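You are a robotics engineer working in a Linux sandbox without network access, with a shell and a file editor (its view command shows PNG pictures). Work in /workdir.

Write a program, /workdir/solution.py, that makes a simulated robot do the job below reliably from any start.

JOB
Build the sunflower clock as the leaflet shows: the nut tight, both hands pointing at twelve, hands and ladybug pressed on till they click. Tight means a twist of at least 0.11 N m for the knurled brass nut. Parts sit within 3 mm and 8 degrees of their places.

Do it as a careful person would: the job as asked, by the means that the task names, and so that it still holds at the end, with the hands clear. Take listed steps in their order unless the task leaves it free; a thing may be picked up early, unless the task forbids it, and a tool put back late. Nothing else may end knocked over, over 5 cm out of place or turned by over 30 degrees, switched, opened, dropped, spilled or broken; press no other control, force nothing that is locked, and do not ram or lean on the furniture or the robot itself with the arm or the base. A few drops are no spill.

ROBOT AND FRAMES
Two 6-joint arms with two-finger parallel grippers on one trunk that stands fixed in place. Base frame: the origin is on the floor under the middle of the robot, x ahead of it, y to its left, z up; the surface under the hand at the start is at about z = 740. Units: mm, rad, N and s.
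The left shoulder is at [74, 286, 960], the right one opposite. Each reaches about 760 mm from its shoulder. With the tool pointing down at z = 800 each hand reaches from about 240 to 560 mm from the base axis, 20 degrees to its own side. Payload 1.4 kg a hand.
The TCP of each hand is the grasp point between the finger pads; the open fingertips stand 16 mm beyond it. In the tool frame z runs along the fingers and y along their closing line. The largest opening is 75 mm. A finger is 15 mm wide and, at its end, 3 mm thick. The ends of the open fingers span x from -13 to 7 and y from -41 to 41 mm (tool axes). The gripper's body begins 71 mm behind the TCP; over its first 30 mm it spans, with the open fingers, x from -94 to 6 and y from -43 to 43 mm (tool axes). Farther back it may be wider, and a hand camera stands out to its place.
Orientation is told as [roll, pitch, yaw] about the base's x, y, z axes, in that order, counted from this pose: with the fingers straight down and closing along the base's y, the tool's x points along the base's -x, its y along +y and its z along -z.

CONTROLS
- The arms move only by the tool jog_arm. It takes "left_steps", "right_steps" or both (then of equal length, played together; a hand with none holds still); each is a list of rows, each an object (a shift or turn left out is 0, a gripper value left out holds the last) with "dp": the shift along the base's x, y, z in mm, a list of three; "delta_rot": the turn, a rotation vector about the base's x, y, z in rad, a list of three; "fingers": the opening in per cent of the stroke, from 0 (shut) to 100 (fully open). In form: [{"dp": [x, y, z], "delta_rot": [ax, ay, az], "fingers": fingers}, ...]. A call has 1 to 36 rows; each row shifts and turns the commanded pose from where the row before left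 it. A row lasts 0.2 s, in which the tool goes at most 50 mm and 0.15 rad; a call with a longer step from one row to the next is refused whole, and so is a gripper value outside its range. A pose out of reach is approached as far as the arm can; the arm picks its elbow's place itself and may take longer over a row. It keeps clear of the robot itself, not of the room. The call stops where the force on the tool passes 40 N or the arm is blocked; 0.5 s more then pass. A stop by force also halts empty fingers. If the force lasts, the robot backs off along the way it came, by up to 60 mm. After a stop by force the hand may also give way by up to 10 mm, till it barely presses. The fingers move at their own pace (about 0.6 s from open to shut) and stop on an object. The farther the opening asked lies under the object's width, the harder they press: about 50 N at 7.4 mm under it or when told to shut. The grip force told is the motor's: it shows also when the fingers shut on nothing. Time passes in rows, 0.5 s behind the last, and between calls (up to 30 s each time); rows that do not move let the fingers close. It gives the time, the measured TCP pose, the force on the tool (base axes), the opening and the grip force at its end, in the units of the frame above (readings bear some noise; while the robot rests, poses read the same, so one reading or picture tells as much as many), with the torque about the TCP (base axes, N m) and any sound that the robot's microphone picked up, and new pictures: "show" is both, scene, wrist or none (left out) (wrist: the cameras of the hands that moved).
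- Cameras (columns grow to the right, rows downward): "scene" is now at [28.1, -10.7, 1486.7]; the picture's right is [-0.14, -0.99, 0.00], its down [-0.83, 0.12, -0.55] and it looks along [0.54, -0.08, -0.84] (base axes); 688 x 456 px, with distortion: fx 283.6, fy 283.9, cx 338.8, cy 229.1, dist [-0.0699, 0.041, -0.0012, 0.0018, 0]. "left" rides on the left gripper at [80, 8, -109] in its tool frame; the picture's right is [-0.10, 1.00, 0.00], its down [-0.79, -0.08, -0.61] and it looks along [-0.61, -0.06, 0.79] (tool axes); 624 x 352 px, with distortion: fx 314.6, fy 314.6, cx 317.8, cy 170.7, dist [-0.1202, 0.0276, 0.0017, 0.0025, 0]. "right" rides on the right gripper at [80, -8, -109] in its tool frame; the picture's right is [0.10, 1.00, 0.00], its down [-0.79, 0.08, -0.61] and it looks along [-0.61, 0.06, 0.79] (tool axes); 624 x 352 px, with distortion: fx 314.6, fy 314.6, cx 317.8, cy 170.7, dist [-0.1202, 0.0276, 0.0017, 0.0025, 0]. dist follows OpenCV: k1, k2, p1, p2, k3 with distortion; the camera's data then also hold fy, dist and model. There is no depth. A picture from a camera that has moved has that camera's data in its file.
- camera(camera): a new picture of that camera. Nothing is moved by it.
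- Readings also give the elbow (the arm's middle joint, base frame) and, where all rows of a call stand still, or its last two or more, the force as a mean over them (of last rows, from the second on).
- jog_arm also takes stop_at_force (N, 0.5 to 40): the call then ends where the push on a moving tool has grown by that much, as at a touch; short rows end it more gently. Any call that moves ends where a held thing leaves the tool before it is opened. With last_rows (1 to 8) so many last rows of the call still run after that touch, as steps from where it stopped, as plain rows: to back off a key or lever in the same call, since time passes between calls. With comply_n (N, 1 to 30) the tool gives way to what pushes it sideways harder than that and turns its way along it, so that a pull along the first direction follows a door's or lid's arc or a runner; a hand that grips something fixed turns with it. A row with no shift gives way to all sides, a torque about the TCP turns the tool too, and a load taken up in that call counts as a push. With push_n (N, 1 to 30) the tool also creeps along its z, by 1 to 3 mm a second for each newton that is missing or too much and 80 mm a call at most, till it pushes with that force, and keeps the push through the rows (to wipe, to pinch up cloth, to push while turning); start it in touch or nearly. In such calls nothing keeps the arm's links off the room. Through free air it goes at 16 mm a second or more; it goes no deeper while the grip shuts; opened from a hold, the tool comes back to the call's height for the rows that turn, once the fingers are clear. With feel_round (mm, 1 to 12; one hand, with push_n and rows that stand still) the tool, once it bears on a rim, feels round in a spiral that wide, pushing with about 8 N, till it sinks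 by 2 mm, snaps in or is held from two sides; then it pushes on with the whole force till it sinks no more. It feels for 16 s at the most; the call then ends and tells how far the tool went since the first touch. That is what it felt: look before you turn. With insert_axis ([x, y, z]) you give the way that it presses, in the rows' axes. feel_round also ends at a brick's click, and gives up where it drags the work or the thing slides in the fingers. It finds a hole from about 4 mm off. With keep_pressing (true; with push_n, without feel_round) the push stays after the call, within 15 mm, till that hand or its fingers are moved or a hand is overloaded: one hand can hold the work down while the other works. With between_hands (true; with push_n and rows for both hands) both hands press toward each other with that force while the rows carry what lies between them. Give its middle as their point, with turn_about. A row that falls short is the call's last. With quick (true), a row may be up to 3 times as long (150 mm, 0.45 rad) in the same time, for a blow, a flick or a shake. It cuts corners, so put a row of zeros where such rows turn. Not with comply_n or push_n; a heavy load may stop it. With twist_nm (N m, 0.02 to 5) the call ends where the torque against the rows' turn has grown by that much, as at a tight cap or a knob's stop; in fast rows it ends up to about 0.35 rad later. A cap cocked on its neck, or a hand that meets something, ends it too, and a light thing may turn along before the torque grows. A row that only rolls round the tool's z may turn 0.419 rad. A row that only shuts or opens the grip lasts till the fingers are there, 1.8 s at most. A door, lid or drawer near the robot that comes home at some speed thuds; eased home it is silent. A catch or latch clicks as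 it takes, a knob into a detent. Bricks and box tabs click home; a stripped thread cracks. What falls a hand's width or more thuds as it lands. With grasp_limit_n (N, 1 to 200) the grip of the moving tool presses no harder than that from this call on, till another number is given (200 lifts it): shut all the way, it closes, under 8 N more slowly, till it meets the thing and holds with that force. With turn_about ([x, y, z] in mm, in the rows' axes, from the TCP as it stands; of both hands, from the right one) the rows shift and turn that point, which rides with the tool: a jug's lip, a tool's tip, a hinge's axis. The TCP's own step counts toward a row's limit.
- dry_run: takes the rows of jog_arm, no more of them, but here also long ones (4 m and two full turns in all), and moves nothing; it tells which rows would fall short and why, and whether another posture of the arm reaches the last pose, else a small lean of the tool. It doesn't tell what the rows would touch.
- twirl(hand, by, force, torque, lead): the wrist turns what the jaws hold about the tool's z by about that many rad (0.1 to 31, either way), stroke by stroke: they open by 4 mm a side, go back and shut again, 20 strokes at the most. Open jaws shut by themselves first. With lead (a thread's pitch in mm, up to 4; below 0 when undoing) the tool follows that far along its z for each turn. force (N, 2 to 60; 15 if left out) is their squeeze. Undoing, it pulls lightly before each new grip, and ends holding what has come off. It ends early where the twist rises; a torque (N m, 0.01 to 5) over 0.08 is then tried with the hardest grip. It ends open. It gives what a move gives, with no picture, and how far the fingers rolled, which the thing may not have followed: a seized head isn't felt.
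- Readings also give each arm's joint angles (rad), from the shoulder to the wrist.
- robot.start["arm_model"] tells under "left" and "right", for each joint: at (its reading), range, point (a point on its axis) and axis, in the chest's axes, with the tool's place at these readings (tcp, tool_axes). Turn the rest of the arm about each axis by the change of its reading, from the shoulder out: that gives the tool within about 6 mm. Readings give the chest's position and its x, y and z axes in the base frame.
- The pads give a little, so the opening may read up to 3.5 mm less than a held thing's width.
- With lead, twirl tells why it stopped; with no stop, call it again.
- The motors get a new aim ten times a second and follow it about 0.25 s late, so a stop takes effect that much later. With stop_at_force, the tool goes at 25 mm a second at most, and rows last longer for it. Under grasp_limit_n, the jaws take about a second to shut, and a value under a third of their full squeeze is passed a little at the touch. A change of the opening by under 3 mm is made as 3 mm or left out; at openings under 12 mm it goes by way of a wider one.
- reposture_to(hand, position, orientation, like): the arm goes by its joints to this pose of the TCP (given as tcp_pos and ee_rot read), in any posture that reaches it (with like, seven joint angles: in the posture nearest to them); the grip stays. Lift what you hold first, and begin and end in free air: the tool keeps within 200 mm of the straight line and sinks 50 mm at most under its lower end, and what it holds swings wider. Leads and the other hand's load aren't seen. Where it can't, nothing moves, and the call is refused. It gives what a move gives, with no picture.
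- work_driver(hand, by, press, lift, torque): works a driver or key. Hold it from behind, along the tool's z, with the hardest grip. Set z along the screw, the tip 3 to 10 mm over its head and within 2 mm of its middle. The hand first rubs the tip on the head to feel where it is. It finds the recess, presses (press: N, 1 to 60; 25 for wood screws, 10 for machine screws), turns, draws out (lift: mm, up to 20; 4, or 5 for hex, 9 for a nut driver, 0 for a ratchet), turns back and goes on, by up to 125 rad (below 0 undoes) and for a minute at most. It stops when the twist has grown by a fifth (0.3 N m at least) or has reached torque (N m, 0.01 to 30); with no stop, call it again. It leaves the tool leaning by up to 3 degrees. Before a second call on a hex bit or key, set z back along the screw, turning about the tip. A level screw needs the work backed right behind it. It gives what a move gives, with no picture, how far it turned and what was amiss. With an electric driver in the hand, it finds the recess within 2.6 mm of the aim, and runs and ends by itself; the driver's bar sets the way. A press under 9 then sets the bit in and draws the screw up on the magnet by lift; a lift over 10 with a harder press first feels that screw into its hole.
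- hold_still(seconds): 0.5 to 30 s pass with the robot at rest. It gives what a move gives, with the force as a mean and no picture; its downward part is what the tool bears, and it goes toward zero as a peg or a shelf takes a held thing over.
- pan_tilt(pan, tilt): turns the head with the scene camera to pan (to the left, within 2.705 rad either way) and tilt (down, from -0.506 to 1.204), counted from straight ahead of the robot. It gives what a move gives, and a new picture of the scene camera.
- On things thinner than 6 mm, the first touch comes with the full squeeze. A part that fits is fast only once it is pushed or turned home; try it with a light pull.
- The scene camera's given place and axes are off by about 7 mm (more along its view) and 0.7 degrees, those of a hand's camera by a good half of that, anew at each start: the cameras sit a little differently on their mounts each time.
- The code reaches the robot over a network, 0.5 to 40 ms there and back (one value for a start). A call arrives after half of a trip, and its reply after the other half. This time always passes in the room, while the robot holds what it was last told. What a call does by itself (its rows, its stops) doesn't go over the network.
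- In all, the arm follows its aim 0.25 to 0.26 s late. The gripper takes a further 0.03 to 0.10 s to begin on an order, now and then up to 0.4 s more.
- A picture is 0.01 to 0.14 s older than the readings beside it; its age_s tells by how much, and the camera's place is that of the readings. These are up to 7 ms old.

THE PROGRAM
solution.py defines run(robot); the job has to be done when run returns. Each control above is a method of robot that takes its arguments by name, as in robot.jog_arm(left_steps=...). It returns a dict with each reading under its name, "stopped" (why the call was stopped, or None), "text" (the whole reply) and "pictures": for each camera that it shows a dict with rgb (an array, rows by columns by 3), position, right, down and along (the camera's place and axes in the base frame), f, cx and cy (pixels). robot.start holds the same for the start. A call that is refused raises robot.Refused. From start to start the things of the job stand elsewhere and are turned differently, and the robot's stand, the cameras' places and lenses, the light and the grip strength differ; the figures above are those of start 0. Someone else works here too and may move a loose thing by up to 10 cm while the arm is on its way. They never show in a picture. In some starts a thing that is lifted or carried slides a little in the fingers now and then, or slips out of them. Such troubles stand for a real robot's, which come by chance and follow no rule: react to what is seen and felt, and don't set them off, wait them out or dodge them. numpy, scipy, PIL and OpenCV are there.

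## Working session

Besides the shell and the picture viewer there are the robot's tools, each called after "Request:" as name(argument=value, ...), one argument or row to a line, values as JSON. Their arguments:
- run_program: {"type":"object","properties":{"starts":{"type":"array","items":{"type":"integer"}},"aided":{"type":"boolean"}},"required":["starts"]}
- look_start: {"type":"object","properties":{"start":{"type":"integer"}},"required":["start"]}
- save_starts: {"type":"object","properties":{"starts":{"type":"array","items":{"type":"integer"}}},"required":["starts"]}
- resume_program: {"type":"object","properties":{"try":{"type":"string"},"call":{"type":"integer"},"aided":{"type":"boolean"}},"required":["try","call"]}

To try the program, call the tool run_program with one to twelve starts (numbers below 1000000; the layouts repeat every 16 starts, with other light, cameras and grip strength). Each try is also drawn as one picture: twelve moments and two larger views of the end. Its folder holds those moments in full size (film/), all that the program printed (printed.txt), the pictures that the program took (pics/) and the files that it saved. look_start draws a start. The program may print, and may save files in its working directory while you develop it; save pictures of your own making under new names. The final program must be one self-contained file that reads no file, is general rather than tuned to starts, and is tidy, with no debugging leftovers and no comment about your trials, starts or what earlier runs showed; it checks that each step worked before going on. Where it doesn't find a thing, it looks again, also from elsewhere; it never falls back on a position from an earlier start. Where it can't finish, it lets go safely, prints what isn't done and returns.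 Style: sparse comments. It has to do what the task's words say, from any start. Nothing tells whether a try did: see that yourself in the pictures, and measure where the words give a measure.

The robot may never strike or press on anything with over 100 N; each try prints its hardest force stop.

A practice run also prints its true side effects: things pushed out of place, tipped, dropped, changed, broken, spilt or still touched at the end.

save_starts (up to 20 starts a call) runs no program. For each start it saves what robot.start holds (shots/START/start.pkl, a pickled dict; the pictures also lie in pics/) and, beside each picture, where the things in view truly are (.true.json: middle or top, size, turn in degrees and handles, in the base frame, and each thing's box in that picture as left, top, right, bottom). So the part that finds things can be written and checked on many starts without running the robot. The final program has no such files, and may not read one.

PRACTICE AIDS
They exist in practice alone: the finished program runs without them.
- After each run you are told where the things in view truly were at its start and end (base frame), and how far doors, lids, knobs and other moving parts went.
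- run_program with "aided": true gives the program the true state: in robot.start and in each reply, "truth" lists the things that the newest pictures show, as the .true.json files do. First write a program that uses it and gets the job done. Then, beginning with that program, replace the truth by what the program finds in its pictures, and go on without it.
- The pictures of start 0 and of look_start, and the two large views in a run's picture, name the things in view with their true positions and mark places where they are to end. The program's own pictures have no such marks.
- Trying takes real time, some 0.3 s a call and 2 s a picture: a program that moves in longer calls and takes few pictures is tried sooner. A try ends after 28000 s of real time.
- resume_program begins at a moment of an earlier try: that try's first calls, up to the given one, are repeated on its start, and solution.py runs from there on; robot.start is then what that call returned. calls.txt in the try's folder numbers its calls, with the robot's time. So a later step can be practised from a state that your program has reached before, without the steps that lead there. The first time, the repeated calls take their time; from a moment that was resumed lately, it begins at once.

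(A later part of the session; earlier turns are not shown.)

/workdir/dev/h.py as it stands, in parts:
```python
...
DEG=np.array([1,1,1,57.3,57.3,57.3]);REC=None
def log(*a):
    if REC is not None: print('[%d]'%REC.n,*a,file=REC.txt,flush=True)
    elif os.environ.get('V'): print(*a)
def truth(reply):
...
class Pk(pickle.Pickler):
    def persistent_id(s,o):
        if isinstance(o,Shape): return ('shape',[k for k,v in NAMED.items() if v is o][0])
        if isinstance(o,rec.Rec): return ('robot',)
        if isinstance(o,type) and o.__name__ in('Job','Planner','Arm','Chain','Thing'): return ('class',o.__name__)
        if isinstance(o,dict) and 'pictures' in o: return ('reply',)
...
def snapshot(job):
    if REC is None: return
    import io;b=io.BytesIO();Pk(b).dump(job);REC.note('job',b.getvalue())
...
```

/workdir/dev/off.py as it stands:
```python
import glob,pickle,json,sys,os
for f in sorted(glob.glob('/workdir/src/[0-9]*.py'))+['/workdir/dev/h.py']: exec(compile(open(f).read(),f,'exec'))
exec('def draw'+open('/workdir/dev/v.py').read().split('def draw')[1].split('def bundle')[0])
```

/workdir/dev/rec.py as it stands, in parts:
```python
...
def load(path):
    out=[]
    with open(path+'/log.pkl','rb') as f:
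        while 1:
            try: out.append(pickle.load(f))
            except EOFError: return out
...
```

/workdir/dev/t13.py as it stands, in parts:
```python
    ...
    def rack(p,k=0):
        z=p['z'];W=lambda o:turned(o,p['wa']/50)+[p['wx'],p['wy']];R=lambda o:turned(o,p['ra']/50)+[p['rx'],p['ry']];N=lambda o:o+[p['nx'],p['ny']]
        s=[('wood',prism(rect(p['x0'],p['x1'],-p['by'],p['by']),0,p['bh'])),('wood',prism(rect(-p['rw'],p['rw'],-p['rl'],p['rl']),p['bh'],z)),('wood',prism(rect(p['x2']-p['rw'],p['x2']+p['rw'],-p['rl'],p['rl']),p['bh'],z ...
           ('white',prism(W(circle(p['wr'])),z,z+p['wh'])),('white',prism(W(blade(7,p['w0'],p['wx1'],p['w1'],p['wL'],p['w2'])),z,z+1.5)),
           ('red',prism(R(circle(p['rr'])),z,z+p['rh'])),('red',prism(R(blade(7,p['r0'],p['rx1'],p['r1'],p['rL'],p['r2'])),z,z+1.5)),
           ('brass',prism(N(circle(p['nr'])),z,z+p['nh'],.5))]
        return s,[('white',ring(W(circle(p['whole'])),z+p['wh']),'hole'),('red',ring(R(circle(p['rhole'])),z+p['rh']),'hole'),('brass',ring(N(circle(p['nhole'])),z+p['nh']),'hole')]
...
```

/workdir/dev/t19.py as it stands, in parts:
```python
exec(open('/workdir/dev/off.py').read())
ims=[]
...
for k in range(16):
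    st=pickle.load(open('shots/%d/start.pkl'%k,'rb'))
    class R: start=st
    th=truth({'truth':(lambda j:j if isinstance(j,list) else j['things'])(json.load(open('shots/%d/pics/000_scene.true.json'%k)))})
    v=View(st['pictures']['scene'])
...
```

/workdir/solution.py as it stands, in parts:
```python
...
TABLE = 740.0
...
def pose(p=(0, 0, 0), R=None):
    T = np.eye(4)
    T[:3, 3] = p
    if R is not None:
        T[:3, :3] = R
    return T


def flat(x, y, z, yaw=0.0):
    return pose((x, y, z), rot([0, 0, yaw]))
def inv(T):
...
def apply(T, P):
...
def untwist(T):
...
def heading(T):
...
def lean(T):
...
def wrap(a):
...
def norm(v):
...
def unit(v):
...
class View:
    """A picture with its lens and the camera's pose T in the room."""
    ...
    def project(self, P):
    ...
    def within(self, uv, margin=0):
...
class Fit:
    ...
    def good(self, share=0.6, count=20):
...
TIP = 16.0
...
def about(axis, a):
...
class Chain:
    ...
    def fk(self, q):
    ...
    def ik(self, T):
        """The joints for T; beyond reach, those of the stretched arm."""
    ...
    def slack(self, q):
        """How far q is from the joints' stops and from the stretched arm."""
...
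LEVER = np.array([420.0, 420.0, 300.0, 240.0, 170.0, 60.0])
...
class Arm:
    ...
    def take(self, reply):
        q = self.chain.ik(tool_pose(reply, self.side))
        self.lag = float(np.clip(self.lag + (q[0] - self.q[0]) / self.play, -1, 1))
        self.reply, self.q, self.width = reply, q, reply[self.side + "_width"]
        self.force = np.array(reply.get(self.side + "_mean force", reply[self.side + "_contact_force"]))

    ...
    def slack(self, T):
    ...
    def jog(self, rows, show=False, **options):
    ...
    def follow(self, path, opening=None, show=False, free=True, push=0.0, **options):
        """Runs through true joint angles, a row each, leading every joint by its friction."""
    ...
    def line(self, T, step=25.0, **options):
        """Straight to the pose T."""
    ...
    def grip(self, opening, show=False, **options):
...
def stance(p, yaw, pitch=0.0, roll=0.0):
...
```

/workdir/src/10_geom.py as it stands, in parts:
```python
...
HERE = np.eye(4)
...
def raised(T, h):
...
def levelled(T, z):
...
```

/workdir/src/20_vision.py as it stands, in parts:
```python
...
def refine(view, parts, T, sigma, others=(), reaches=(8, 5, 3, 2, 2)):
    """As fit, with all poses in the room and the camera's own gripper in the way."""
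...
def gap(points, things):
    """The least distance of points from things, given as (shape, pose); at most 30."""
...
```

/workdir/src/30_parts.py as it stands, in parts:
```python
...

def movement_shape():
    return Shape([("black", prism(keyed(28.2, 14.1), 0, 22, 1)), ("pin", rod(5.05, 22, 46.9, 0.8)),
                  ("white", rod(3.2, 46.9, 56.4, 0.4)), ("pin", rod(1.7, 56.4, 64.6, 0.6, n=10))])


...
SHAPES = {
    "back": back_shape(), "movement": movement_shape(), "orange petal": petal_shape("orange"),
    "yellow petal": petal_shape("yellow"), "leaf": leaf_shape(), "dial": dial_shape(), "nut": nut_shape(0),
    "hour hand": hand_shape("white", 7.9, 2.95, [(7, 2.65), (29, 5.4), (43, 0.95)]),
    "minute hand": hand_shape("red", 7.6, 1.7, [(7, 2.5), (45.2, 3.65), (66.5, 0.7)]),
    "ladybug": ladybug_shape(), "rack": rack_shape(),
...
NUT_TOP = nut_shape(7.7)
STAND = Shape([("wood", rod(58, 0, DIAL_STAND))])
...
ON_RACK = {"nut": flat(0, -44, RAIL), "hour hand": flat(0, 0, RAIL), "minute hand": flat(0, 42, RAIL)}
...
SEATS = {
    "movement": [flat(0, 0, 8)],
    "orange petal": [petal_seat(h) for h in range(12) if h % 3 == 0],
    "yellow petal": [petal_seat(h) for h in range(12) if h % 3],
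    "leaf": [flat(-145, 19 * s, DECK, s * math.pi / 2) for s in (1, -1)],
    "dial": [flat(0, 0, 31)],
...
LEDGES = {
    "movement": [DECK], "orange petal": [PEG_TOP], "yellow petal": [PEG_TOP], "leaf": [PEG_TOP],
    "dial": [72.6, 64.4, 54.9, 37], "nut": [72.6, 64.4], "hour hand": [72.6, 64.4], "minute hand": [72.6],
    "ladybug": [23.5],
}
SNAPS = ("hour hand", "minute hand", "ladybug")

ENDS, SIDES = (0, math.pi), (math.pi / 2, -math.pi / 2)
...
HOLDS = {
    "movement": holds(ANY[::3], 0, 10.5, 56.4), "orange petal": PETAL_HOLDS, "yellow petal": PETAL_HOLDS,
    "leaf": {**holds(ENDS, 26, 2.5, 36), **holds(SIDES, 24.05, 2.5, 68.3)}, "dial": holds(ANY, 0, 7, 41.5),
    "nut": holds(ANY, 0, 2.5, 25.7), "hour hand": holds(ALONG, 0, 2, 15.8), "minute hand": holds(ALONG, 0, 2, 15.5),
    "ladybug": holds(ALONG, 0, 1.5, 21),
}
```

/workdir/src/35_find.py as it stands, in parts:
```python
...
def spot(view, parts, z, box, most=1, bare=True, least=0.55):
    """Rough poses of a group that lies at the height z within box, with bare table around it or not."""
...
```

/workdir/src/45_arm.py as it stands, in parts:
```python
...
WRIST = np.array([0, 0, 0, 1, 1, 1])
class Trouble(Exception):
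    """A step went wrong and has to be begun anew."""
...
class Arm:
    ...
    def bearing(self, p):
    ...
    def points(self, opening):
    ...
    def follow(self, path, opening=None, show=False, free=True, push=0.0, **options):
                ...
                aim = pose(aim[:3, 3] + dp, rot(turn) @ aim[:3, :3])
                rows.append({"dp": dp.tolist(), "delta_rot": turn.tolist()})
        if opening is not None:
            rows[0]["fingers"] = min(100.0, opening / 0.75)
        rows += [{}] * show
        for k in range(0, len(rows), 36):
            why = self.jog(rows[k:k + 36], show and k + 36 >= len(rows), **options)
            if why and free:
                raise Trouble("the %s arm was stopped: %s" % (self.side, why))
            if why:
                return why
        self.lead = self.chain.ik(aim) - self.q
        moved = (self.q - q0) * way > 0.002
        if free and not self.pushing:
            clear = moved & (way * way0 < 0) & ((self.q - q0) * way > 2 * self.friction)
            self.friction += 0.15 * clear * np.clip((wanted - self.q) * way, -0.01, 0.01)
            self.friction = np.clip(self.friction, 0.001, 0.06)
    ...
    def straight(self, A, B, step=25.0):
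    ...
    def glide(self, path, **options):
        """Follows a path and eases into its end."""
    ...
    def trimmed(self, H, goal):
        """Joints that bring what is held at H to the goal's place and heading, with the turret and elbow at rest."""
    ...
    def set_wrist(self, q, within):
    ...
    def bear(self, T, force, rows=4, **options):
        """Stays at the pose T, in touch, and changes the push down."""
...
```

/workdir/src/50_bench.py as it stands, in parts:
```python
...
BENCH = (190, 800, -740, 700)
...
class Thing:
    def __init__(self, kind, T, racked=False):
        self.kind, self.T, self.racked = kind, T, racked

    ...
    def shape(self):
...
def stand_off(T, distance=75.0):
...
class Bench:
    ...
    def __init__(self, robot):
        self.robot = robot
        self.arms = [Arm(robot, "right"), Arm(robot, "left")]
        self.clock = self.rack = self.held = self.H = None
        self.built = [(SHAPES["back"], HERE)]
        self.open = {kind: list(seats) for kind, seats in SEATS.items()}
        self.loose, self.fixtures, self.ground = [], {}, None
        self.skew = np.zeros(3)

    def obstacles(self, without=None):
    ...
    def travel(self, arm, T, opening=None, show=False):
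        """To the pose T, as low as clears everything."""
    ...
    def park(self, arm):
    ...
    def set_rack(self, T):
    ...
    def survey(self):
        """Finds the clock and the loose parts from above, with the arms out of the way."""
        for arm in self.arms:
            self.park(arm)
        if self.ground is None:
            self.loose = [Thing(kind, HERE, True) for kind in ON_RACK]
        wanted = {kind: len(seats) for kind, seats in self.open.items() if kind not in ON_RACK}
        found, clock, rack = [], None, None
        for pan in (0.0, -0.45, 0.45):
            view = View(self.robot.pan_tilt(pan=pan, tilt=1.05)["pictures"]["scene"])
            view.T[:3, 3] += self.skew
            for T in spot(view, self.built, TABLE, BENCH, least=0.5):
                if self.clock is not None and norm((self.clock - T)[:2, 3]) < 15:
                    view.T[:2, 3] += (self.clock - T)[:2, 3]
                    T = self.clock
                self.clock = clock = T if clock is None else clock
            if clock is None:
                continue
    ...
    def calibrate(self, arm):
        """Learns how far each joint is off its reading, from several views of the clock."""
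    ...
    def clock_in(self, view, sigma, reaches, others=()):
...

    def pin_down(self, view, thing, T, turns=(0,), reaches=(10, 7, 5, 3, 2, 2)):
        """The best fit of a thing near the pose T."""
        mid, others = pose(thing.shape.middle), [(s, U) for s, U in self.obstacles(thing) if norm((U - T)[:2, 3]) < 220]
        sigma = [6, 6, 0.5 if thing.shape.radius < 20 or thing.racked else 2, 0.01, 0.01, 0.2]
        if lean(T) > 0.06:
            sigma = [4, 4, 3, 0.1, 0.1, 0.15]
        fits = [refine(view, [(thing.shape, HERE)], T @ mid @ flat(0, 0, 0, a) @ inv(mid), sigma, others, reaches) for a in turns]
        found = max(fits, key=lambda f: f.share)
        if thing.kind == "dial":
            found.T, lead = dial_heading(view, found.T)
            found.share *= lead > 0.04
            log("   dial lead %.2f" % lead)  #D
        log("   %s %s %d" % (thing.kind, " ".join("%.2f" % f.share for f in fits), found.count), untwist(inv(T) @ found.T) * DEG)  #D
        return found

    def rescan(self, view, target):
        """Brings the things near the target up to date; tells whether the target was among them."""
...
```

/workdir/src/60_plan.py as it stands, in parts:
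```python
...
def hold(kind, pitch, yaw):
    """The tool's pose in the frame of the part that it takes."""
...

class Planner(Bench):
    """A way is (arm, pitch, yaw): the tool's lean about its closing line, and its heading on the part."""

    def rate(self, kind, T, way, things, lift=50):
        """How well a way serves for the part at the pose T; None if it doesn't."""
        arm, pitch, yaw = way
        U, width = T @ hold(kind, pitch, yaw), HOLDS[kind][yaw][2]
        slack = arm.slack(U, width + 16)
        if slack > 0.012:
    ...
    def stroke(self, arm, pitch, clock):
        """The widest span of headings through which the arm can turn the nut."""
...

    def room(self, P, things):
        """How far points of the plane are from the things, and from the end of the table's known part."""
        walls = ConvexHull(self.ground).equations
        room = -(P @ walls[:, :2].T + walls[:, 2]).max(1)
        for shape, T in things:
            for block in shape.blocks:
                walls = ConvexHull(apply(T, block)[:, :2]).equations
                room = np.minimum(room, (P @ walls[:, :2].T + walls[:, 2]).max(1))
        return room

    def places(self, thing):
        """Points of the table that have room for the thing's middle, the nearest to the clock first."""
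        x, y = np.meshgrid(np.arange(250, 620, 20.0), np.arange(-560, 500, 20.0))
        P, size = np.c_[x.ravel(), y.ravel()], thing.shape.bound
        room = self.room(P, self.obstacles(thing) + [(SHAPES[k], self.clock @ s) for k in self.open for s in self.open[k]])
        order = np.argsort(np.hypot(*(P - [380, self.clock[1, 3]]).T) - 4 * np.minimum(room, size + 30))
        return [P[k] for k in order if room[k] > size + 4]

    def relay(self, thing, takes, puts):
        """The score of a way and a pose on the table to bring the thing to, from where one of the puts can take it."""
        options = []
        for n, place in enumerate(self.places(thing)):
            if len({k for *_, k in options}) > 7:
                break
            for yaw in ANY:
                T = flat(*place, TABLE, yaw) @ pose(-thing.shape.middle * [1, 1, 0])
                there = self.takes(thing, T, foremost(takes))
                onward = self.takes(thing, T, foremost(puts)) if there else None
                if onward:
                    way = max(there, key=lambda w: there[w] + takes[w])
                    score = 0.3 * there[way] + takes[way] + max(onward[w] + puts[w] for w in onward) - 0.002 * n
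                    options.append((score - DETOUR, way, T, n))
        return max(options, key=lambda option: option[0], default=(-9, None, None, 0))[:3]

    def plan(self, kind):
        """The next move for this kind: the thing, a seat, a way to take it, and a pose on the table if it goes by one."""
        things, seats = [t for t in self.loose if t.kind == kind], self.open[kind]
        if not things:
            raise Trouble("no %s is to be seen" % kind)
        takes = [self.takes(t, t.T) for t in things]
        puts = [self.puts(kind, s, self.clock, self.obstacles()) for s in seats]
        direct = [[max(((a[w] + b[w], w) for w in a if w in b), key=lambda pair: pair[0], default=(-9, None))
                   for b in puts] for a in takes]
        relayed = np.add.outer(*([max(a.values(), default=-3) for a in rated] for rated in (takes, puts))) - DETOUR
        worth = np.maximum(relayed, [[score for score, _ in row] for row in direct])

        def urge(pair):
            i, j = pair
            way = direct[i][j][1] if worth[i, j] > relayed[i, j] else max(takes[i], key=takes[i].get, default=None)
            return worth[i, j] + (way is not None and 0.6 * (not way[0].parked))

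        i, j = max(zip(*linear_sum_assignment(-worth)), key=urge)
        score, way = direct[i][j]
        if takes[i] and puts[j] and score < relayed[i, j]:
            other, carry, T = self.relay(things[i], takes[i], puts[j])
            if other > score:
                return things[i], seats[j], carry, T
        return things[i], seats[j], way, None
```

```bash
cd /workdir && python - <<'E'
p='src/60_plan.py';s=open(p).read()
i=s.index('    def room(self, P, things):');j=s.index('    def relay(')
s=s[:i]+'''    def places(self, thing):
        """Points of the table that have room for the thing's middle, the nearest to the clock first."""
        x, y = np.meshgrid(np.arange(250, 620, 20.0), np.arange(-560, 500, 20.0))
        P, size = np.c_[x.ravel(), y.ravel()], thing.shape.bound
        taken = self.obstacles(thing) + [(SHAPES[k], self.clock @ s) for k in self.open for s in self.open[k]]
        room = np.minimum(apart(P, taken), -beyond(P, self.ground))
        order = np.argsort(np.hypot(*(P - [380, self.clock[1, 3]]).T) - 4 * np.minimum(room, size + 30))
        return [P[k] for k in order if room[k] > size + 4]

'''+s[j:]
s=s.replace('''class Planner(Bench):''','''def beyond(P, points):
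    """How far points of the plane lie outside the hull of others."""
    walls = ConvexHull(points[:, :2]).equations
    return (P[..., :2] @ walls[:, :2].T + walls[:, 2]).max(-1)


def apart(P, things):
    return np.min([np.full(P.shape[:-1], 99.0)] + [beyond(P, apply(T, b)) for s, T in things for b in s.blocks], axis=0)


def between(A, B, n):
    """Level poses from A to B, A left out."""
    turn = wrap(heading(B) - heading(A))
    return [flat(*(A + (B - A) * s)[:3, 3], heading(A) + turn * s) for s in np.arange(1, n + 1) / n]


def fingertip(arm, p, lean_, spin):
    """The pose of the shut tool that leans outward and has its tip at p."""
    return stance(p, arm.bearing(p), -lean_) @ flat(0, 0, -TIP, spin)


class Planner(Bench):''')
s+='''
    def pull(self, thing):
        """The best way to draw a thing nearer with a fingertip: score, arm, the tool's pose on it, and the shift."""
        others = [(s, U) for s, U in self.obstacles(thing) if s is not STAND and norm((U - thing.T)[:2, 3]) < s.radius + 330]
        outline_, options = apply(thing.T, thing.shape.points[::4]), []
        near, top = PRESS_AT[thing.kind]
        for arm in self.arms:
            out = unit((thing.middle - arm.chain.base) * [1, 1, 0])
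            tip = np.r_[(thing.middle - near * out)[:2], thing.T[2, 3] + top]
            tools = [fingertip(arm, tip, a, spin) for a in (0.3, 0.45, 0.6, 0.75, 0.9, 1.0) for spin in SIDES]
            tools = [U for U in tools if min(arm.slack(V, 0) for V in (U, raised(U, 25), stand_off(U))) > 0.025]
            for turn in (0, 0.3, -0.3, 0.6, -0.6, 0.9, -0.9):
                lane, fit_ = -about(2, turn) @ out, tools
                for length in (25, 45) if thing.T[2, 3] > TABLE + 12 else range(20, 161, 20):
                    fit_ = [U for U in fit_ if arm.slack(pose(lane * length) @ U, 0) > 0.02 and
                            all(gap(apply(pose(lane * d) @ U, arm.points(0)), others) > 5 for d in (length - 20, length))]
                    if not fit_ or apart(outline_ + lane * length, others).min() < 3:
                        break
                    takes = self.takes(thing, pose(lane * length) @ thing.T)
                    left = norm((thing.middle + lane * length - arm.chain.base)[:2])
                    score = max(takes.values(), default=-left / 400) - 0.001 * length - 0.05 * abs(turn)
                    options.append((score, arm, inv(thing.T) @ fit_[0], lane * length))
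        return max(options, key=lambda option: option[0], default=(-9, None, None, None))

    def strain(self, clock):
        """How far beyond easy reach the open seats would lie."""
        total = 0.0
        for kind, seats in self.open.items():
            arms = self.arms
            if kind in ON_RACK:
                arms = [min(arms, key=lambda arm: norm(self.rack[:3, 3] - arm.chain.base))]
            for seat in seats:
                p = apply(clock @ seat, SHAPES[kind].middle * (kind not in ON_RACK))
                reach = min(norm((p - arm.chain.base)[:2]) for arm in arms)
                total += (max(0, reach - (440 if kind in ON_RACK else 490), 3 * (265 - p[0])) / 50) ** 2
        return total

    def better_place(self):
        """A way to take the clock by its movement and a pose to slide it to, where its open seats are nearer; or None."""
        clock, seat = levelled(self.clock, TABLE), SEATS["movement"][0]
        mine = [(s, T) for s, T in self.built if s is not SHAPES["movement"]]
        others = self.obstacles()[len(self.built):]
        outline_ = np.vstack([apply(T, s.points[s.points[:, 2] < 0.1][::3]) for s, T in mine])
        goals = [flat(*(clock[:3, 3] + [x, y, 0]), heading(clock) + a)
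                 for x in range(-140, 1, 20) for y in range(-120, 121, 20) for a in (0, 0.4, -0.4, 0.9, -0.9, 1.5, -1.5)]
        costs = [self.strain(T) + norm((T - clock)[:2, 3]) / 100 + abs(wrap(heading(T) - heading(clock))) for T in goals]
        here = self.puts("movement", seat, clock, [(s, clock @ T) for s, T in mine] + others)
        most = 0.7 * self.strain(clock) - 0.5
        for k in [k for k in np.argsort(costs) if costs[k] < most][:250]:
            swept = np.array([apply(T, outline_) for T in between(clock, goals[k], 6)])
            if beyond(swept[-1], self.ground).max() < 3 and apart(swept, others).min() > min(10, apart(apply(clock, outline_), others).min()):
                for way in sorted(here, key=here.get, reverse=True):
                    if all(self.rate("movement", T @ seat, way, others) is not None for T in between(clock, goals[k], 4)):
                        return way, goals[k]
        return None
'''
open(p,'w').write(s)

p='src/30_parts.py';s=open(p).read()
s=s.replace('''    "dial": [72.6, 64.4, 54.9, 37], "nut": [72.6, 64.4], "hour hand"''','''    "dial": [72.6, 64.4, 54.9, 37], "nut": [72.6, 64.4], "hour hand"''')
s=s.replace('''SNAPS = ("hour''','''TIGHTEST = {"dial": 54.9, "nut": 64.4}
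THREAD_START = 53.9
SNAPS = ("hour''')
s+='''# Where a fingertip draws a part: so much nearer than its middle, and so high.
PRESS_AT = {
    "movement": (18, 22), "orange petal": (0, 13.8), "yellow petal": (0, 13.8), "leaf": (0, 14), "dial": (50, 5),
    "nut": (0, 8.5), "hour hand": (0, 8.5), "minute hand": (0, 8.5), "ladybug": (-2, 16),
}
'''
open(p,'w').write(s)

p='src/50_bench.py';s=open(p).read()
s=s.replace('''    def pin_down(self, view, thing, T, turns=(0,), reaches=(10, 7, 5, 3, 2, 2)):''','''    def pin_down(self, view, thing, T, turns=(0,), reaches=(10, 7, 5, 3, 2, 2), sigma=None):''')
s=s.replace('''        sigma = [6, 6, 0.5 if thing.shape.radius < 20 or thing.racked else 2, 0.01, 0.01, 0.2]
        if lean(T) > 0.06:
            sigma = [4, 4, 3, 0.1, 0.1, 0.15]
''','''        if sigma is None:
            firm = thing.kind in SNAPS or thing.kind == "nut"
            sigma = [4, 4, 3, 0.1, 0.1, 0.15] if lean(T) > 0.06 else [6, 6, 0.3 if firm else 2, 0.01, 0.01, 0.2]
''')
s=s.replace("        self.clock = self.rack = self.held = self.H = None","        self.clock = self.rack = self.held = self.H = None")
open(p,'w').write(s)
E
cat > src/70_hands.py <<'E'


# ---------------------------------------------------------------- handling parts

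class Hands(Planner):
    """The part in hand is held, and H is its pose in the tool's frame."""

    def opening(self, arm, U, width, things):
        """The widest opening that keeps the fingers well clear at the pose U."""
        rooms = {w: min(4, gap(apply(U, arm.points(w)), things)) for w in np.minimum(75, width + np.array([16, 12, 8]))}
        return float(max(rooms, key=rooms.get))

    def close_in(self, arm, U):
        for _ in range(2):
            arm.line(U, step=10)
            miss = (arm.T - U)[:3, 3]
            if abs(miss[2]) < 1.5 and norm(miss) < 3:
                return
        if norm(miss) > 4.5:
            raise Trouble("the fingers don't get down to their place")

    def take(self, thing, way):
        """Grips the thing; gives False if it lies otherwise than planned."""
        arm, pitch, yaw = way
        G, width, planned = hold(thing.kind, pitch, yaw), HOLDS[thing.kind][yaw][2], thing.T
        self.travel(arm, stand_off(planned @ G), min(75, width + 16), show=True)
        if not self.rescan(arm.view(), thing):
            raise Trouble("the %s isn't where it was" % thing.kind)
        moved = untwist(inv(planned @ G) @ thing.T @ G)
        if norm(moved[:3]) > 22 or norm(moved[3:]) > 0.3 or not self.takes(thing, thing.T, [way]):
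            return False
        opening = self.opening(arm, thing.T @ G, width, self.obstacles(thing))
        arm.line(stand_off(thing.T @ G, 22), opening=opening, show=True)
        found = self.pin_down(arm.view(), thing, thing.T)
        if not found.good(0.35, 12):
            raise Trouble("the %s isn't under the fingers" % thing.kind)
        thing.T = found.T
        self.close_in(arm, thing.T @ G)
        H = inv(arm.T) @ thing.T
        log("   miss", untwist(G @ H) * DEG)  #D
        H[1, 3] -= (H @ G)[1, 3]
        arm.grip(0, show=True)
        if abs(arm.width - width + 1) > 3.5:
            raise Trouble("the fingers missed the %s" % thing.kind)
        found = self.pin_down(arm.view(), thing, arm.T @ H, reaches=(6, 4, 3, 2, 2), sigma=[2, 2, 0.3, 0.015, 0.015, 0.08])
        self.held, self.H, self.way = thing, inv(arm.T) @ found.T if found.good(0.35, 12) else H, way
        thing.racked = False
        self.loose.remove(thing)
        return True

    def let_go(self, arm, lift=40):
        """Opens, rises and looks."""
        width = HOLDS[self.held.kind][self.way[2]][2] if self.held else arm.width
        near = [(s, T) for s, T in self.obstacles() if gap(apply(arm.T, arm.points(width + 3)), [(s, T)]) > 0.5]
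        self.held = None
        arm.grip(self.opening(arm, arm.T, width, near))
        arm.line(raised(arm.T, lift), show=True)

    def put_down(self, arm, T):
        thing = self.held
        self.travel(arm, raised(T, 22) @ inv(self.H), show=True)
        self.check_grip(arm, arm.view())
        path = arm.straight(arm.T, T @ inv(self.H), 8)
        self.touch(arm, path + path[-1:], 1.5)
        thing.T = levelled(arm.T @ self.H, T[2, 3])
        self.let_go(arm)
        self.loose.append(thing)
        found = self.pin_down(arm.view(), thing, thing.T)
        if not found.good(0.4, 12):
            raise Trouble("the %s isn't where it was put down" % thing.kind)
        thing.T = found.T

    def touch(self, arm, path, push, **options):
        """Follows a path that may end in contact, with a push at its end."""
        why = arm.follow(path, free=False, push=np.r_[np.zeros(len(path)), push / 2, push][2:], **options)
        if why:
            raise Trouble("the %s arm was stopped: %s" % (arm.side, why))

    def check_grip(self, arm, view):
        """Takes note if the part has slid in the fingers."""
        if arm.width < HOLDS[self.held.kind][self.way[2]][2] / 2:
            raise Trouble("the %s has slipped out" % self.held.kind)
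        T, P = arm.T @ self.H, self.held.shape.points
        P = P[view.within(view.project(apply(T, P)))]
        found = self.pin_down(view, self.held, T, reaches=(5, 3, 2, 2), sigma=[1.5, 1.5, 1, 0.03, 0.03, 0.06])
        if not found.good(0.55, 15):
            wide = self.pin_down(view, self.held, T, reaches=(16, 12, 8, 5, 3, 2, 2), sigma=[5, 2, 4, 0.15, 0.15, 0.15])
            found = wide if wide.share > found.share + 0.15 else found
        shift = np.linalg.norm(view.project(apply(found.T, P)) - view.project(apply(T, P)), axis=1).mean()
        if found.good(0.5, 15) and shift > 1.5:
            log("   SLID %.1f px" % shift)  #D
            self.H = inv(arm.T) @ found.T

    def regard(self, arm, far=False):
        """Brings the clock and the part in hand up to date with the newest picture."""
        view = arm.view()
        mine = [(self.held.shape, arm.T @ self.H)] if self.held else []
        clock = self.clock_in(view, [4, 4, 3, 0.015, 0.015, 0.02 + 0.03 * far], (16, 12) * far + (8, 5, 3, 2, 2), mine)
        if clock is None:
            raise Trouble("the clock isn't where it was")
        self.clock = clock
        if self.held:
            self.check_grip(arm, view)
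        return view

    def off(self, arm, seat):
        """The held part's pose as seen from the seat."""
        return inv(self.clock @ seat) @ arm.T @ self.H

    def hover(self, arm, seat, h):
        arm.line(raised(self.clock @ seat, h) @ inv(self.H), show=True)
        self.regard(arm)
        log("  hover", untwist(self.off(arm, seat)) * DEG)  #D

    def approach(self, arm, seat):
        """Brings the held part over its seat; gives the height above the seat of the first ledge to aim for."""
        kind = self.held.kind
        top, first = LEDGES[kind][0] - seat[2, 3], TIGHTEST.get(kind, LEDGES[kind][0]) - seat[2, 3]
        for _ in range(3):
            self.travel(arm, raised(self.clock @ seat, top + 22) @ inv(self.H), show=True)
            self.regard(arm, far=True)
            log("  over", untwist(self.off(arm, seat)) * DEG)  #D
            if norm(self.off(arm, seat)[:2, 3]) < 12:
                break
        if arm.slack(self.clock @ seat @ inv(self.H)) <= 0 or lean(self.H @ hold(kind, *self.way[1:])) > 0.35:
            raise Trouble("the %s can't be brought to its seat as it is held" % kind)
        self.hover(arm, seat, top + 5)
        if first < top:
            self.hover(arm, seat, first + 4.5)
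        return first

    def descend(self, arm, seat, aim, ledge, floor):
        """Aims with the wrist, lowers the part to the ledge with the shoulder alone, and goes on to the floor."""
        goal = self.clock @ seat @ flat(*aim, ledge)
        for _ in range(2):
            q = arm.trimmed(self.H, goal)
            error = np.abs((q - arm.joints) * WRIST * LEVER).max()
            arm.set_wrist(q, 0.3)
            if error < 4:
                break
            arm.jog([{}], show=True)
            self.regard(arm)
            goal = self.clock @ seat @ flat(*aim, ledge)
        log("  wrist", (q - arm.joints) * LEVER)  #D
        q0, lower = arm.joints, (q - arm.joints)[1] + 0.003
        path = [q0 + np.eye(6)[1] * lower * s for s in (0.4, 0.75, 1, 1)]
        entered = arm.chain.fk(path[-1])
        path += arm.straight(entered, raised(goal, floor - ledge) @ inv(self.H), 5)
        self.touch(arm, path + path[-1:] * 2, 1.5 + 1.5 * (self.held.kind in SNAPS), show=True)
        return self.regard(arm)

    def insert(self, arm, seat, floor=0.0):
        """Lowers the held part into its seat; where it comes to stand on a ledge, tries again close by."""
        kind = self.held.kind
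        ledge, ledges = self.approach(arm, seat), [z - seat[2, 3] for z in LEDGES[kind]]
        spots = np.array(list(itertools.product(np.arange(-3, 3.1, 0.25), repeat=2)))
        close = np.linalg.norm(spots[:, None] - spots, axis=2) < 0.75
        sight = unit(inv(self.clock @ seat)[:2, :3] @ (arm.T @ arm.mount)[:3, 2])
        chance = np.exp(-0.5 * ((spots @ sight / 1.0) ** 2 + (spots @ sight[::-1] * [1, -1][0] * 0 + spots @ [-sight[1], sight[0]]) ** 2 / 0.5))
        for attempt in range(12):
            arm.heard = ""
            view = self.descend(arm, seat, spots[(close @ chance).argmax()], ledge, floor)
            log("  landed", untwist(self.off(arm, seat)) * DEG, arm.reply[arm.side + "_contact_force"], arm.heard)  #D
            height = self.off(arm, seat)[2, 3]
            level = min(ledges + [floor + (kind in SNAPS)], key=lambda z: abs(z - height))
            if kind == "dial" and level not in ledges[:-1]:
                if self.turn_in(arm, seat):
                    return
                level = ledges[-1]
            elif level not in ledges:
                if kind not in SNAPS or self.press_home(arm):
                    return
                level = ledges[-1]
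            ledge = level
            if kind in SNAPS or abs(height - ledge) > 1.5:
                T = arm.T @ self.H
                ray = T[:3, 3] - view.T[:3, 3]
                self.H = inv(arm.T) @ pose(ray * np.clip(ledge - height, -4, 4) / ray[2]) @ T
            stood = self.off(arm, seat)[:2, 3]
            log("  stood at", stood, "on", ledge)  #D
            chance *= np.where(np.linalg.norm(spots - stood, axis=1) < 0.75, 0.15, 1)
            arm.bear(arm.T, 0, rows=1)
            self.hover(arm, seat, ledge + 5)
        raise Trouble("the %s doesn't go into its seat" % kind)

    def turn_in(self, arm, seat):
        """Turns the dial to and fro till its pin drops in."""
        for swing in (0, 0.05, 0.11, 0.2):
            turns = np.r_[np.arange(0, swing, 0.015), np.arange(swing, -swing, -0.015), np.arange(-swing, 0, 0.03), 0]
            path = [arm.chain.ik(self.clock @ seat @ flat(0, 0, 0, a) @ inv(self.H)) for a in turns]
            if swing:
                arm.follow(path, free=False, push=2.0, show=True)
                self.regard(arm)
                log("  turned", untwist(self.off(arm, seat)) * DEG)  #D
            if self.off(arm, seat)[2, 3] < 2.5:
                return True
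        return False

    def press_home(self, arm):
        """Presses till the part clicks."""
        T = arm.T
        for force in (12, 17, 23, 30):
            if not arm.heard:
                arm.bear(T, force)
                log("  press", force, arm.reply[arm.side + "_contact_force"], arm.heard, (arm.T - T)[:3, 3])  #D
        clicked = bool(arm.heard)
        arm.bear(raised(T, -1.0 * clicked), 0)
        return clicked

    def seated(self, arm, kind, seat):
        """The part's pose on the clock if the newest picture shows it in its seat, else None."""
        view = self.regard(arm)
        others = [(s, self.clock @ T) for s, T in self.built]
        sigma = [1, 1, 0.7, 0.02, 0.06, 0.06] if kind not in SNAPS else [1, 1, 0.3, 0.02, 0.02, 0.1]
        found = refine(view, [(SHAPES[kind], HERE)], self.clock @ seat, sigma, others, (6, 4, 3, 2, 2))
        E = inv(self.clock @ seat) @ found.T
        log("  seated %.2f %d" % (found.share, found.count), untwist(E) * DEG)  #D
        if found.good(0.2 if kind == "movement" else 0.4, 12) and norm(E[:2, 3]) < 2.8 and abs(E[2, 3]) < 3:
            return seat @ E
        return None

    def install(self, arm, seat):
        kind = self.held.kind
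        self.insert(arm, seat)
        if kind not in SNAPS:
            T = raised(arm.T, -max(0.0, self.off(arm, seat)[2, 3]))
            self.touch(arm, [arm.chain.ik(T)] * 2, 3.0)
            arm.bear(arm.T, 0, rows=1)
        self.let_go(arm)
        T = self.seated(arm, kind, seat)
        if T is None:
            arm.line(raised(arm.T, 45), show=True)
            T = self.seated(arm, kind, seat)
        if T is None:
            raise Trouble("the %s isn't in its seat" % kind)
        self.built.append((SHAPES[kind], seat if kind in ("movement", "dial") else T))
        self.open[kind] = [s for s in self.open[kind] if s is not seat]

    def draw(self, thing, arm, G, shift):
        """Draws a thing over the table with a fingertip."""
        planned = thing.T
        self.travel(arm, stand_off(planned @ G), 6, show=True)
        if not self.rescan(arm.view(), thing):
            raise Trouble("the %s isn't where it was" % thing.kind)
        moved = thing.middle - apply(planned, thing.shape.middle)
        if norm(moved) < 20:
            U = pose(moved) @ planned @ G
            arm.line(raised(U, 10))
            self.touch(arm, arm.straight(arm.T, U, 4) + [arm.chain.ik(U)] * 2, 4.0)
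            arm.follow(arm.straight(U, pose(shift) @ U, 8), free=False, push=4.0)
            log("  drawn", (arm.T - U)[:3, 3], shift, arm.reply[arm.side + "_contact_force"])  #D
            thing.T = pose((arm.T - U)[:3, 3] * [1, 1, 0]) @ thing.T
            arm.bear(arm.T, 0, rows=1)
            arm.line(raised(arm.T, 12))
            arm.line(stand_off(arm.T, 55), show=True)
            if not self.rescan(arm.view(), thing):
                raise Trouble("the %s isn't where it was drawn to" % thing.kind)

    def slide(self, way, goal):
        """Slides the clock over the table by its movement."""
        arm, pitch, yaw = way
        G, planned = SEATS["movement"][0] @ hold("movement", pitch, yaw), self.clock
        self.travel(arm, stand_off(planned @ G), 68, show=True)
        self.regard(arm, far=True)
        if norm((self.clock - planned)[:2, 3]) > 15:
            return
        arm.line(stand_off(self.clock @ G, 22), show=True)
        self.regard(arm)
        self.close_in(arm, self.clock @ G)
        arm.grip(0)
        start, H = levelled(self.clock, self.clock[2, 3]), inv(arm.T) @ self.clock
        n = math.ceil(max(norm((goal - start)[:2, 3]) / 8, abs(wrap(heading(goal) - heading(start))) / 0.06))
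        arm.follow([arm.chain.ik(T @ inv(H)) for T in between(start, levelled(goal, start[2, 3]), n)], free=False, push=1.5)
        arm.bear(arm.T, 0, rows=1)
        self.clock = levelled(arm.T @ H, start[2, 3])
        self.let_go(arm)
        self.regard(arm, far=True)

    def twist_on(self, arm):
        """The moment with which the nut resists a clockwise turn, friction included."""
        axis = arm.T[:3, 2]
        return float(np.array(arm.reply[arm.side + "_moment"]) @ axis / axis[2])

    def screw(self, arm, pitch):
        """Runs the nut down its thread stroke by stroke, and tightens it."""
        seat, G = SEATS["nut"][0], hold("nut", pitch, 0)
        low, high = self.stroke(arm, pitch, self.clock)
        idle, tried, run = [], 0, 0.0

        def at(yaw, h=0.0):
            return flat(*(self.clock @ seat)[:3, 3], yaw) @ raised(G, h)

        def path(a, b, step, h=0.0):
            return [arm.chain.ik(at(yaw, h)) for yaw in np.linspace(a, b, max(1, math.ceil(abs(b - a) / step)) + 1)[1:]]

        def now():
            return (low + high) / 2 + wrap(heading(arm.T @ inv(G)) - (low + high) / 2)

        while run < 110:
            arm.glide(arm.straight(arm.T, at(now(), 10), 10) + path(now(), high, 0.14, 10) + [arm.chain.ik(at(high, 9))], opening=42, show=True)
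            self.regard(arm)
            self.close_in(arm, at(high))
            arm.grip(0)
            if abs(arm.width - 24.7) > 3.5:
                raise Trouble("the fingers missed the nut")
            while now() - low > 0.25:
                start = now()
                if not tried:
                    why = arm.follow(path(start, low, 0.14), free=False, push=4.0, twist_nm=0.12)
                    run += start - now()
                    log("  stroke %.1f %.2f" % (run, self.twist_on(arm)), why, (inv(at(now())) @ arm.T)[:3, 3])  #D
                    if not why:
                        idle.append(self.twist_on(arm))
                        break
                    tried = 5
                    continue
                arm.follow(path(start, start - 0.15, 0.04) * 1 + [arm.chain.ik(at(start - 0.15))] * 2, free=False, push=8.0)
                extra = self.twist_on(arm) - (np.median(idle) if idle else 0.08)
                run += start - now()
                log("  slow %.2f %.2f" % (run, extra), arm.heard)  #D
                tried = 5 if extra > 0.09 else tried - 1
                if extra > 0.2:
                    arm.bear(at(now()), 0, rows=2)
                    return self.let_go(arm)
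            arm.bear(at(now()), 0, rows=1)
            arm.grip(42)
        raise Trouble("the nut doesn't get tight")
E
cat > src/80_job.py <<'E'


# ---------------------------------------------------------------- the job

class Job(Hands):
    def __init__(self, robot):
        super().__init__(robot)
        self.threaded, self.slides, self.way = False, 0, None

    def ready(self, arm):
        """Whether the arm was calibrated already; it is afterwards."""
        return arm.calibrated or bool(self.calibrate(arm))

    def hard_to_reach(self, kind, seat):
        """Whether the clock should come nearer; once the dial is on, it can't be taken any more."""
        if kind == "dial":
            seats = [(k, s) for k in self.open for s in self.open[k]]
            return any(max(self.puts(k, s, self.clock, []).values(), default=-9) < -0.2 for k, s in seats)
        movable = not self.open["movement"] and self.open["dial"]
        return movable and max(self.puts(kind, seat, self.clock, self.obstacles()).values(), default=-9) < -0.5

    def advance(self, kind):
        """One move toward having a part of this kind in its seat."""
        if kind == "nut" and self.threaded:
            puts = self.puts(kind, None, self.clock, [])
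            arm, pitch, _ = max(puts, key=lambda way: puts[way] + 0.2 * (not way[0].parked))
            if self.ready(arm):
                low, high = self.stroke(arm, pitch, self.clock)
                self.travel(arm, flat(*apply(self.clock, (0, 0, 85)), (low + high) / 2) @ hold(kind, pitch, 0), 42)
                self.screw(arm, pitch)
                self.built.append((NUT_TOP, self.open[kind].pop()))
            return
        thing, seat, way, T = self.plan(kind)
        log("PLAN", kind, thing.T[:2, 3], way and (way[0].side, way[1], round(way[2], 2)), "seat", seat[:2, 3], "via", None if T is None else T[:2, 3])  #D
        if self.slides < 3 and self.hard_to_reach(kind, seat) and (better := self.better_place()):
            log("SLIDE", untwist(inv(self.clock) @ better[1]) * DEG)  #D
            if self.ready(better[0][0]):
                self.slides += 1
                self.slide(*better)
            return
        ease = self.takes(thing, thing.T, [way])[way] if way else -5
        if ease < -0.35 and thing.pulls < 3:
            score, arm, G, shift = self.pull(thing)
            if score > ease + 0.1:
                log("DRAW", arm.side, shift)  #D
                if self.ready(arm):
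                    thing.pulls += 1
                    self.draw(thing, arm, G, shift)
                return
        if way is None:
            raise Trouble("the %s can't be brought to its seat" % kind)
        arm = way[0]
        if self.ready(arm) and self.take(thing, way):
            if T is not None:
                self.put_down(arm, T)
            elif kind == "nut":
                low, high = self.stroke(arm, way[1], self.clock)
                yaw = np.clip(arm.bearing(self.clock[:3, 3]), low + 0.2, high - 0.2) - way[2]
                self.insert(arm, seat @ flat(0, 0, 0, yaw - heading(self.clock)), THREAD_START - seat[2, 3])
                self.threaded = True
                self.let_go(arm, 20)
            else:
                self.install(arm, seat)

    def recover(self):
        raise Trouble("no recovery")

    def work(self):
        if self.ground is None:
            self.survey()
            self.calibrate(min(self.arms, key=lambda arm: norm(self.clock[:3, 3] - arm.chain.base) + 100 * (arm.side == "left")))
        for kind in SEATS:
            moves = troubles = 0
            while self.open[kind]:
                snapshot(self)  #D
                moves += 1
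                if moves > 8 + 5 * len(SEATS[kind]):
                    raise Trouble("the %s doesn't get done" % kind)
                try:
                    self.advance(kind)
                except Trouble as trouble:
                    troubles += 1
                    log("TROUBLE", trouble)  #D
                    if troubles > 4 + len(SEATS[kind]):
                        raise
                    self.recover()
        for arm in self.arms:
            self.park(arm)


def run(robot):
    job = Job(robot)
    try:
        job.work()
    except Trouble as trouble:
        print("Not done: %s (%s)." % (", ".join(kind for kind in SEATS if job.open[kind]), trouble))
E
python - <<'E'
p='/workdir/src/50_bench.py';s=open(p).read()
s=s.replace("self.kind, self.T, self.racked = kind, T, racked","self.kind, self.T, self.racked, self.pulls = kind, T, racked, 0")
open(p,'w').write(s)
p='/workdir/src/70_hands.py';s=open(p).read()
s=s.replace("chance = np.exp(-0.5 * ((spots @ sight / 1.0) ** 2 + (spots @ sight[::-1] * [1, -1][0] * 0 + spots @ [-sight[1], sight[0]]) ** 2 / 0.5))","chance = np.exp(-0.5 * (spots @ sight) ** 2 - (spots @ [-sight[1], sight[0]]) ** 2)")
open(p,'w').write(s)
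p='/workdir/dev/h.py';s=open(p).read()
s=s.replace("('Job','Planner','Arm','Chain','Thing')","('Job','Hands','Planner','Arm','Chain','Thing')")
open(p,'w').write(s)
E
cat > build.sh <<'E'
#!/bin/sh
# usage: build.sh [dev file to append]; without one, the final program
cd /workdir
if [ -n "$1" ]; then cat src/[0-9]*.py $1 > solution.py; else cat src/[0-9]*.py | grep -v '#D$' > solution.py; fi
E
cat > dev/t18.py <<'E'
exec(open('/workdir/dev/off.py').read())
for k in map(int,sys.argv[1:]):
    st=pickle.load(open('shots/%d/start.pkl'%k,'rb'))
    class R: start=st
    J=Job(R);th=truth({'truth':(lambda j:j if isinstance(j,list) else j['things'])(json.load(open('shots/%d/pics/000_scene.true.json'%k)))})
    J.clock=[T for n,T in th if n=='back'][0];J.loose=[Thing(n,T) for n,T in th if n!='back'];v=View(st['pictures']['scene'])
    J.loose+=[Thing('ladybug',T) for T in spot(v,[(SHAPES['ladybug'],HERE)],TABLE,BENCH,least=.7)]
    J.loose+=[Thing(n,HERE,True) for n in ON_RACK];J.set_rack((spot(v,[(SHAPES['rack'],HERE)]+[(SHAPES[n],U) for n,U in ON_RACK.items()],TABLE,(190,600,-740,-300))+[flat(340,-560,740)])[0])
    J.ground=np.vstack([apply(T,s.corners)[:,:2] for s,T in J.obstacles()]);line=['%d r=%.0f h=%.0f:'%(k,norm((J.clock[:3,3]-J.arms[0].chain.base)[:2]),heading(J.clock)*57.3)];t0=time.time()
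    J.fixtures={STAND:levelled(t.T,740) for t in J.loose if t.kind=='dial'}
    for a in J.arms: a.calibrated=True
    rad=lambda t:min(norm((t.middle-a.chain.base)[:2]) for a in J.arms)
    def use(way,up):
        for a in J.arms: a.parked=a is not way[0]
        line.append((way[0].side[0].upper() if up else way[0].side[0])+('%.0f'%(-10*way[1]) if way[1] else ''))
    def take(t,way): J.held=t;J.way=way;J.loose.remove(t);t.racked=False;return True
    def put_down(arm,T): use(J.way,0);J.held.T=T;J.loose.append(J.held)
    def install(arm,seat,*a):
        use(J.way,1);kind=J.held.kind
        if kind!='nut': J.built.append((J.held.shape,seat));J.open[kind]=[s for s in J.open[kind] if s is not seat]
    def draw(t,arm,G,shift): line.append('DRAG(%.0f,%.0f)'%(rad(t),norm(shift)));t.T=pose(shift)@t.T
    def slide(way,goal): line.append('SLIDE(%.0f,%.0f,%.0f)'%(*(goal-J.clock)[:2,3],wrap(heading(goal)-heading(J.clock))*57.3));J.clock=goal
    J.take,J.put_down,J.install,J.insert,J.draw,J.slide=take,put_down,install,install,draw,slide;J.let_go=J.travel=lambda *a:0
    J.screw=lambda arm,p:line.append('screw(%s %.2f %.1f)'%(arm.side[0],p,np.ptp(J.stroke(arm,p,J.clock))))
    for kind in SEATS:
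        line.append('|')
        for it in range(40):
            if not J.open[kind]: break
            try: J.advance(kind)
            except Trouble as e: line.append('-' if 'to be seen' in str(e) else 'FAIL');J.open[kind]=[];break
    print(' '.join(line),'%.0fs'%(time.time()-t0),flush=True)
E
(python dev/t18.py 0 1 2 3 4 5 6 7 > /tmp/a.txt 2>&1 & python dev/t18.py 8 9 10 11 12 13 14 15 > /tmp/b.txt 2>&1; wait); cat /tmp/a.txt /tmp/b.txt
```

```text
0 r=412 h=0: | R | R R2 l l R R | R R2 R2 R2 R4 L4 l2 R2 DRAG(621,100) l R2 | R - | R-2 | R screw(r 0.00 4.2) | R | R | - 8s
1 r=383 h=0: | R2 | R R2 R2 DRAG(600,100) R2 | R R R2 R-2 r6 R L4 L4 l R | R - | R-2 | R screw(r 0.00 4.2) | R | R | r2 R 10s
2 r=447 h=0: | R | R2 L2 L2 l5 R | R R R4 L2 L L4 l R2 DRAG(618,140) L4 | R - | R4 | R screw(r 0.00 4.2) | R | R | - 5s
3 r=404 h=1: | R | R R2 R4 l4 R | R2 R2 R-2 L4 L-2 l R l6 R2 DRAG(615,120) l R2 | R - | R-2 | R screw(r 0.00 4.2) | R | R | r R 11s
4 r=445 h=2: | R | R R4 L L | L L L L L L-2 L5 - | R R | R | R screw(r 0.00 4.2) | R | R | R4 4s
5 r=478 h=1: | R | R L L R5 | L L L L L-2 L-2 l2 R L6 | R - | R | R2 screw(r -0.20 4.0) | R | R | DRAG(608,100) r2 R 9s
6 r=480 h=-9: | r4 R2 | R4 L L2 DRAG(653,100) l4 R | R4 L2 L2 L-2 SLIDE(-60,-20,-52) r6 R DRAG(644,120) R DRAG(617,100) DRAG(522,20) DRAG(502,20) L8 DRAG(643,140) l2 R5 | R - | R5 | R screw(r 0.00 4.2) | R | R | - 16s
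7 r=464 h=-17: | R | R2 L-2 l DRAG(390,20) DRAG(382,20) R5 R4 | L2 L4 l R2 l-2 R2 l4 R DRAG(637,140) l2 R DRAG(621,140) R4 DRAG(679,160) l2 R4 | R - | R4 | R screw(r 0.00 4.2) | R | R | - 19s
8 r=523 h=0: | R | l R L4 l6 R SLIDE(-60,-80,-52) DRAG(693,140) R-2 | L4 L4 l l2 R R l R l R2 l5 R2 DRAG(632,40) r5 R4 | R - | DRAG(626,45) R5 | R screw(r 0.00 4.2) | R | R | DRAG(564,100) R2 15s
9 r=512 h=163: | R2 | SLIDE(-100,-60,-23) R L2 l2 R l R2 | L2 L2 L-2 l4 R2 l5 R DRAG(688,140) l4 R DRAG(654,160) L4 - | R R2 | DRAG(641,25) r6 R | R screw(r 0.00 4.2) | R | R | DRAG(595,60) R4 12s
10 r=492 h=0: | DRAG(625,60) R-2 | R L4 L4 SLIDE(-60,-60,23) DRAG(657,160) R5 | R-2 L2 L4 L4 l R l R l2 R DRAG(637,140) l R2 | R - | r6 R | R screw(r 0.00 4.2) | R | R | r5 R 12s
11 r=538 h=0: | R-2 | R SLIDE(-100,-80,-52) R5 l2 R l6 R | R2 R-2 L4 L4 l R l4 R DRAG(605,100) l R4 DRAG(688,160) l-2 R4 | R4 - | R5 | R screw(r 0.00 4.2) | R | R | DRAG(652,140) R2 11s
12 r=536 h=85: | R4 | R L L2 SLIDE(-100,-80,0) l5 R2 | R R2 L L L L-2 l R L4 | R - | R-2 | R screw(r 0.00 4.2) | R | R | - 6s
13 r=458 h=-1: | R | l R l4 R L5 l R4 | R2 L4 L4 l R DRAG(631,80) R5 l2 R4 l6 R l5 R4 | R - | R4 | R screw(r 0.00 4.2) | R | R2 | R 6s
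14 r=474 h=0: | R | R R R4 l6 R4 | R R L4 L4 l5 R DRAG(631,160) l l R4 R4 l-2 R4 | R - | R5 | R screw(r -0.20 4.0) | R2 | R2 | - 5s
15 r=516 h=1: | R5 | R l2 R l6 R-2 SLIDE(-80,0,-52) DRAG(681,140) l4 R-2 | R R5 L4 L4 l R DRAG(599,100) R4 l R l R2 | R - | DRAG(706,45) DRAG(661,45) R6 | R screw(r 0.00 4.2) | R | R | R 8s
```

```bash
cd /workdir && rm -f dev/resume.txt && ./build.sh dev/h.py
```

```text
(no output)
```

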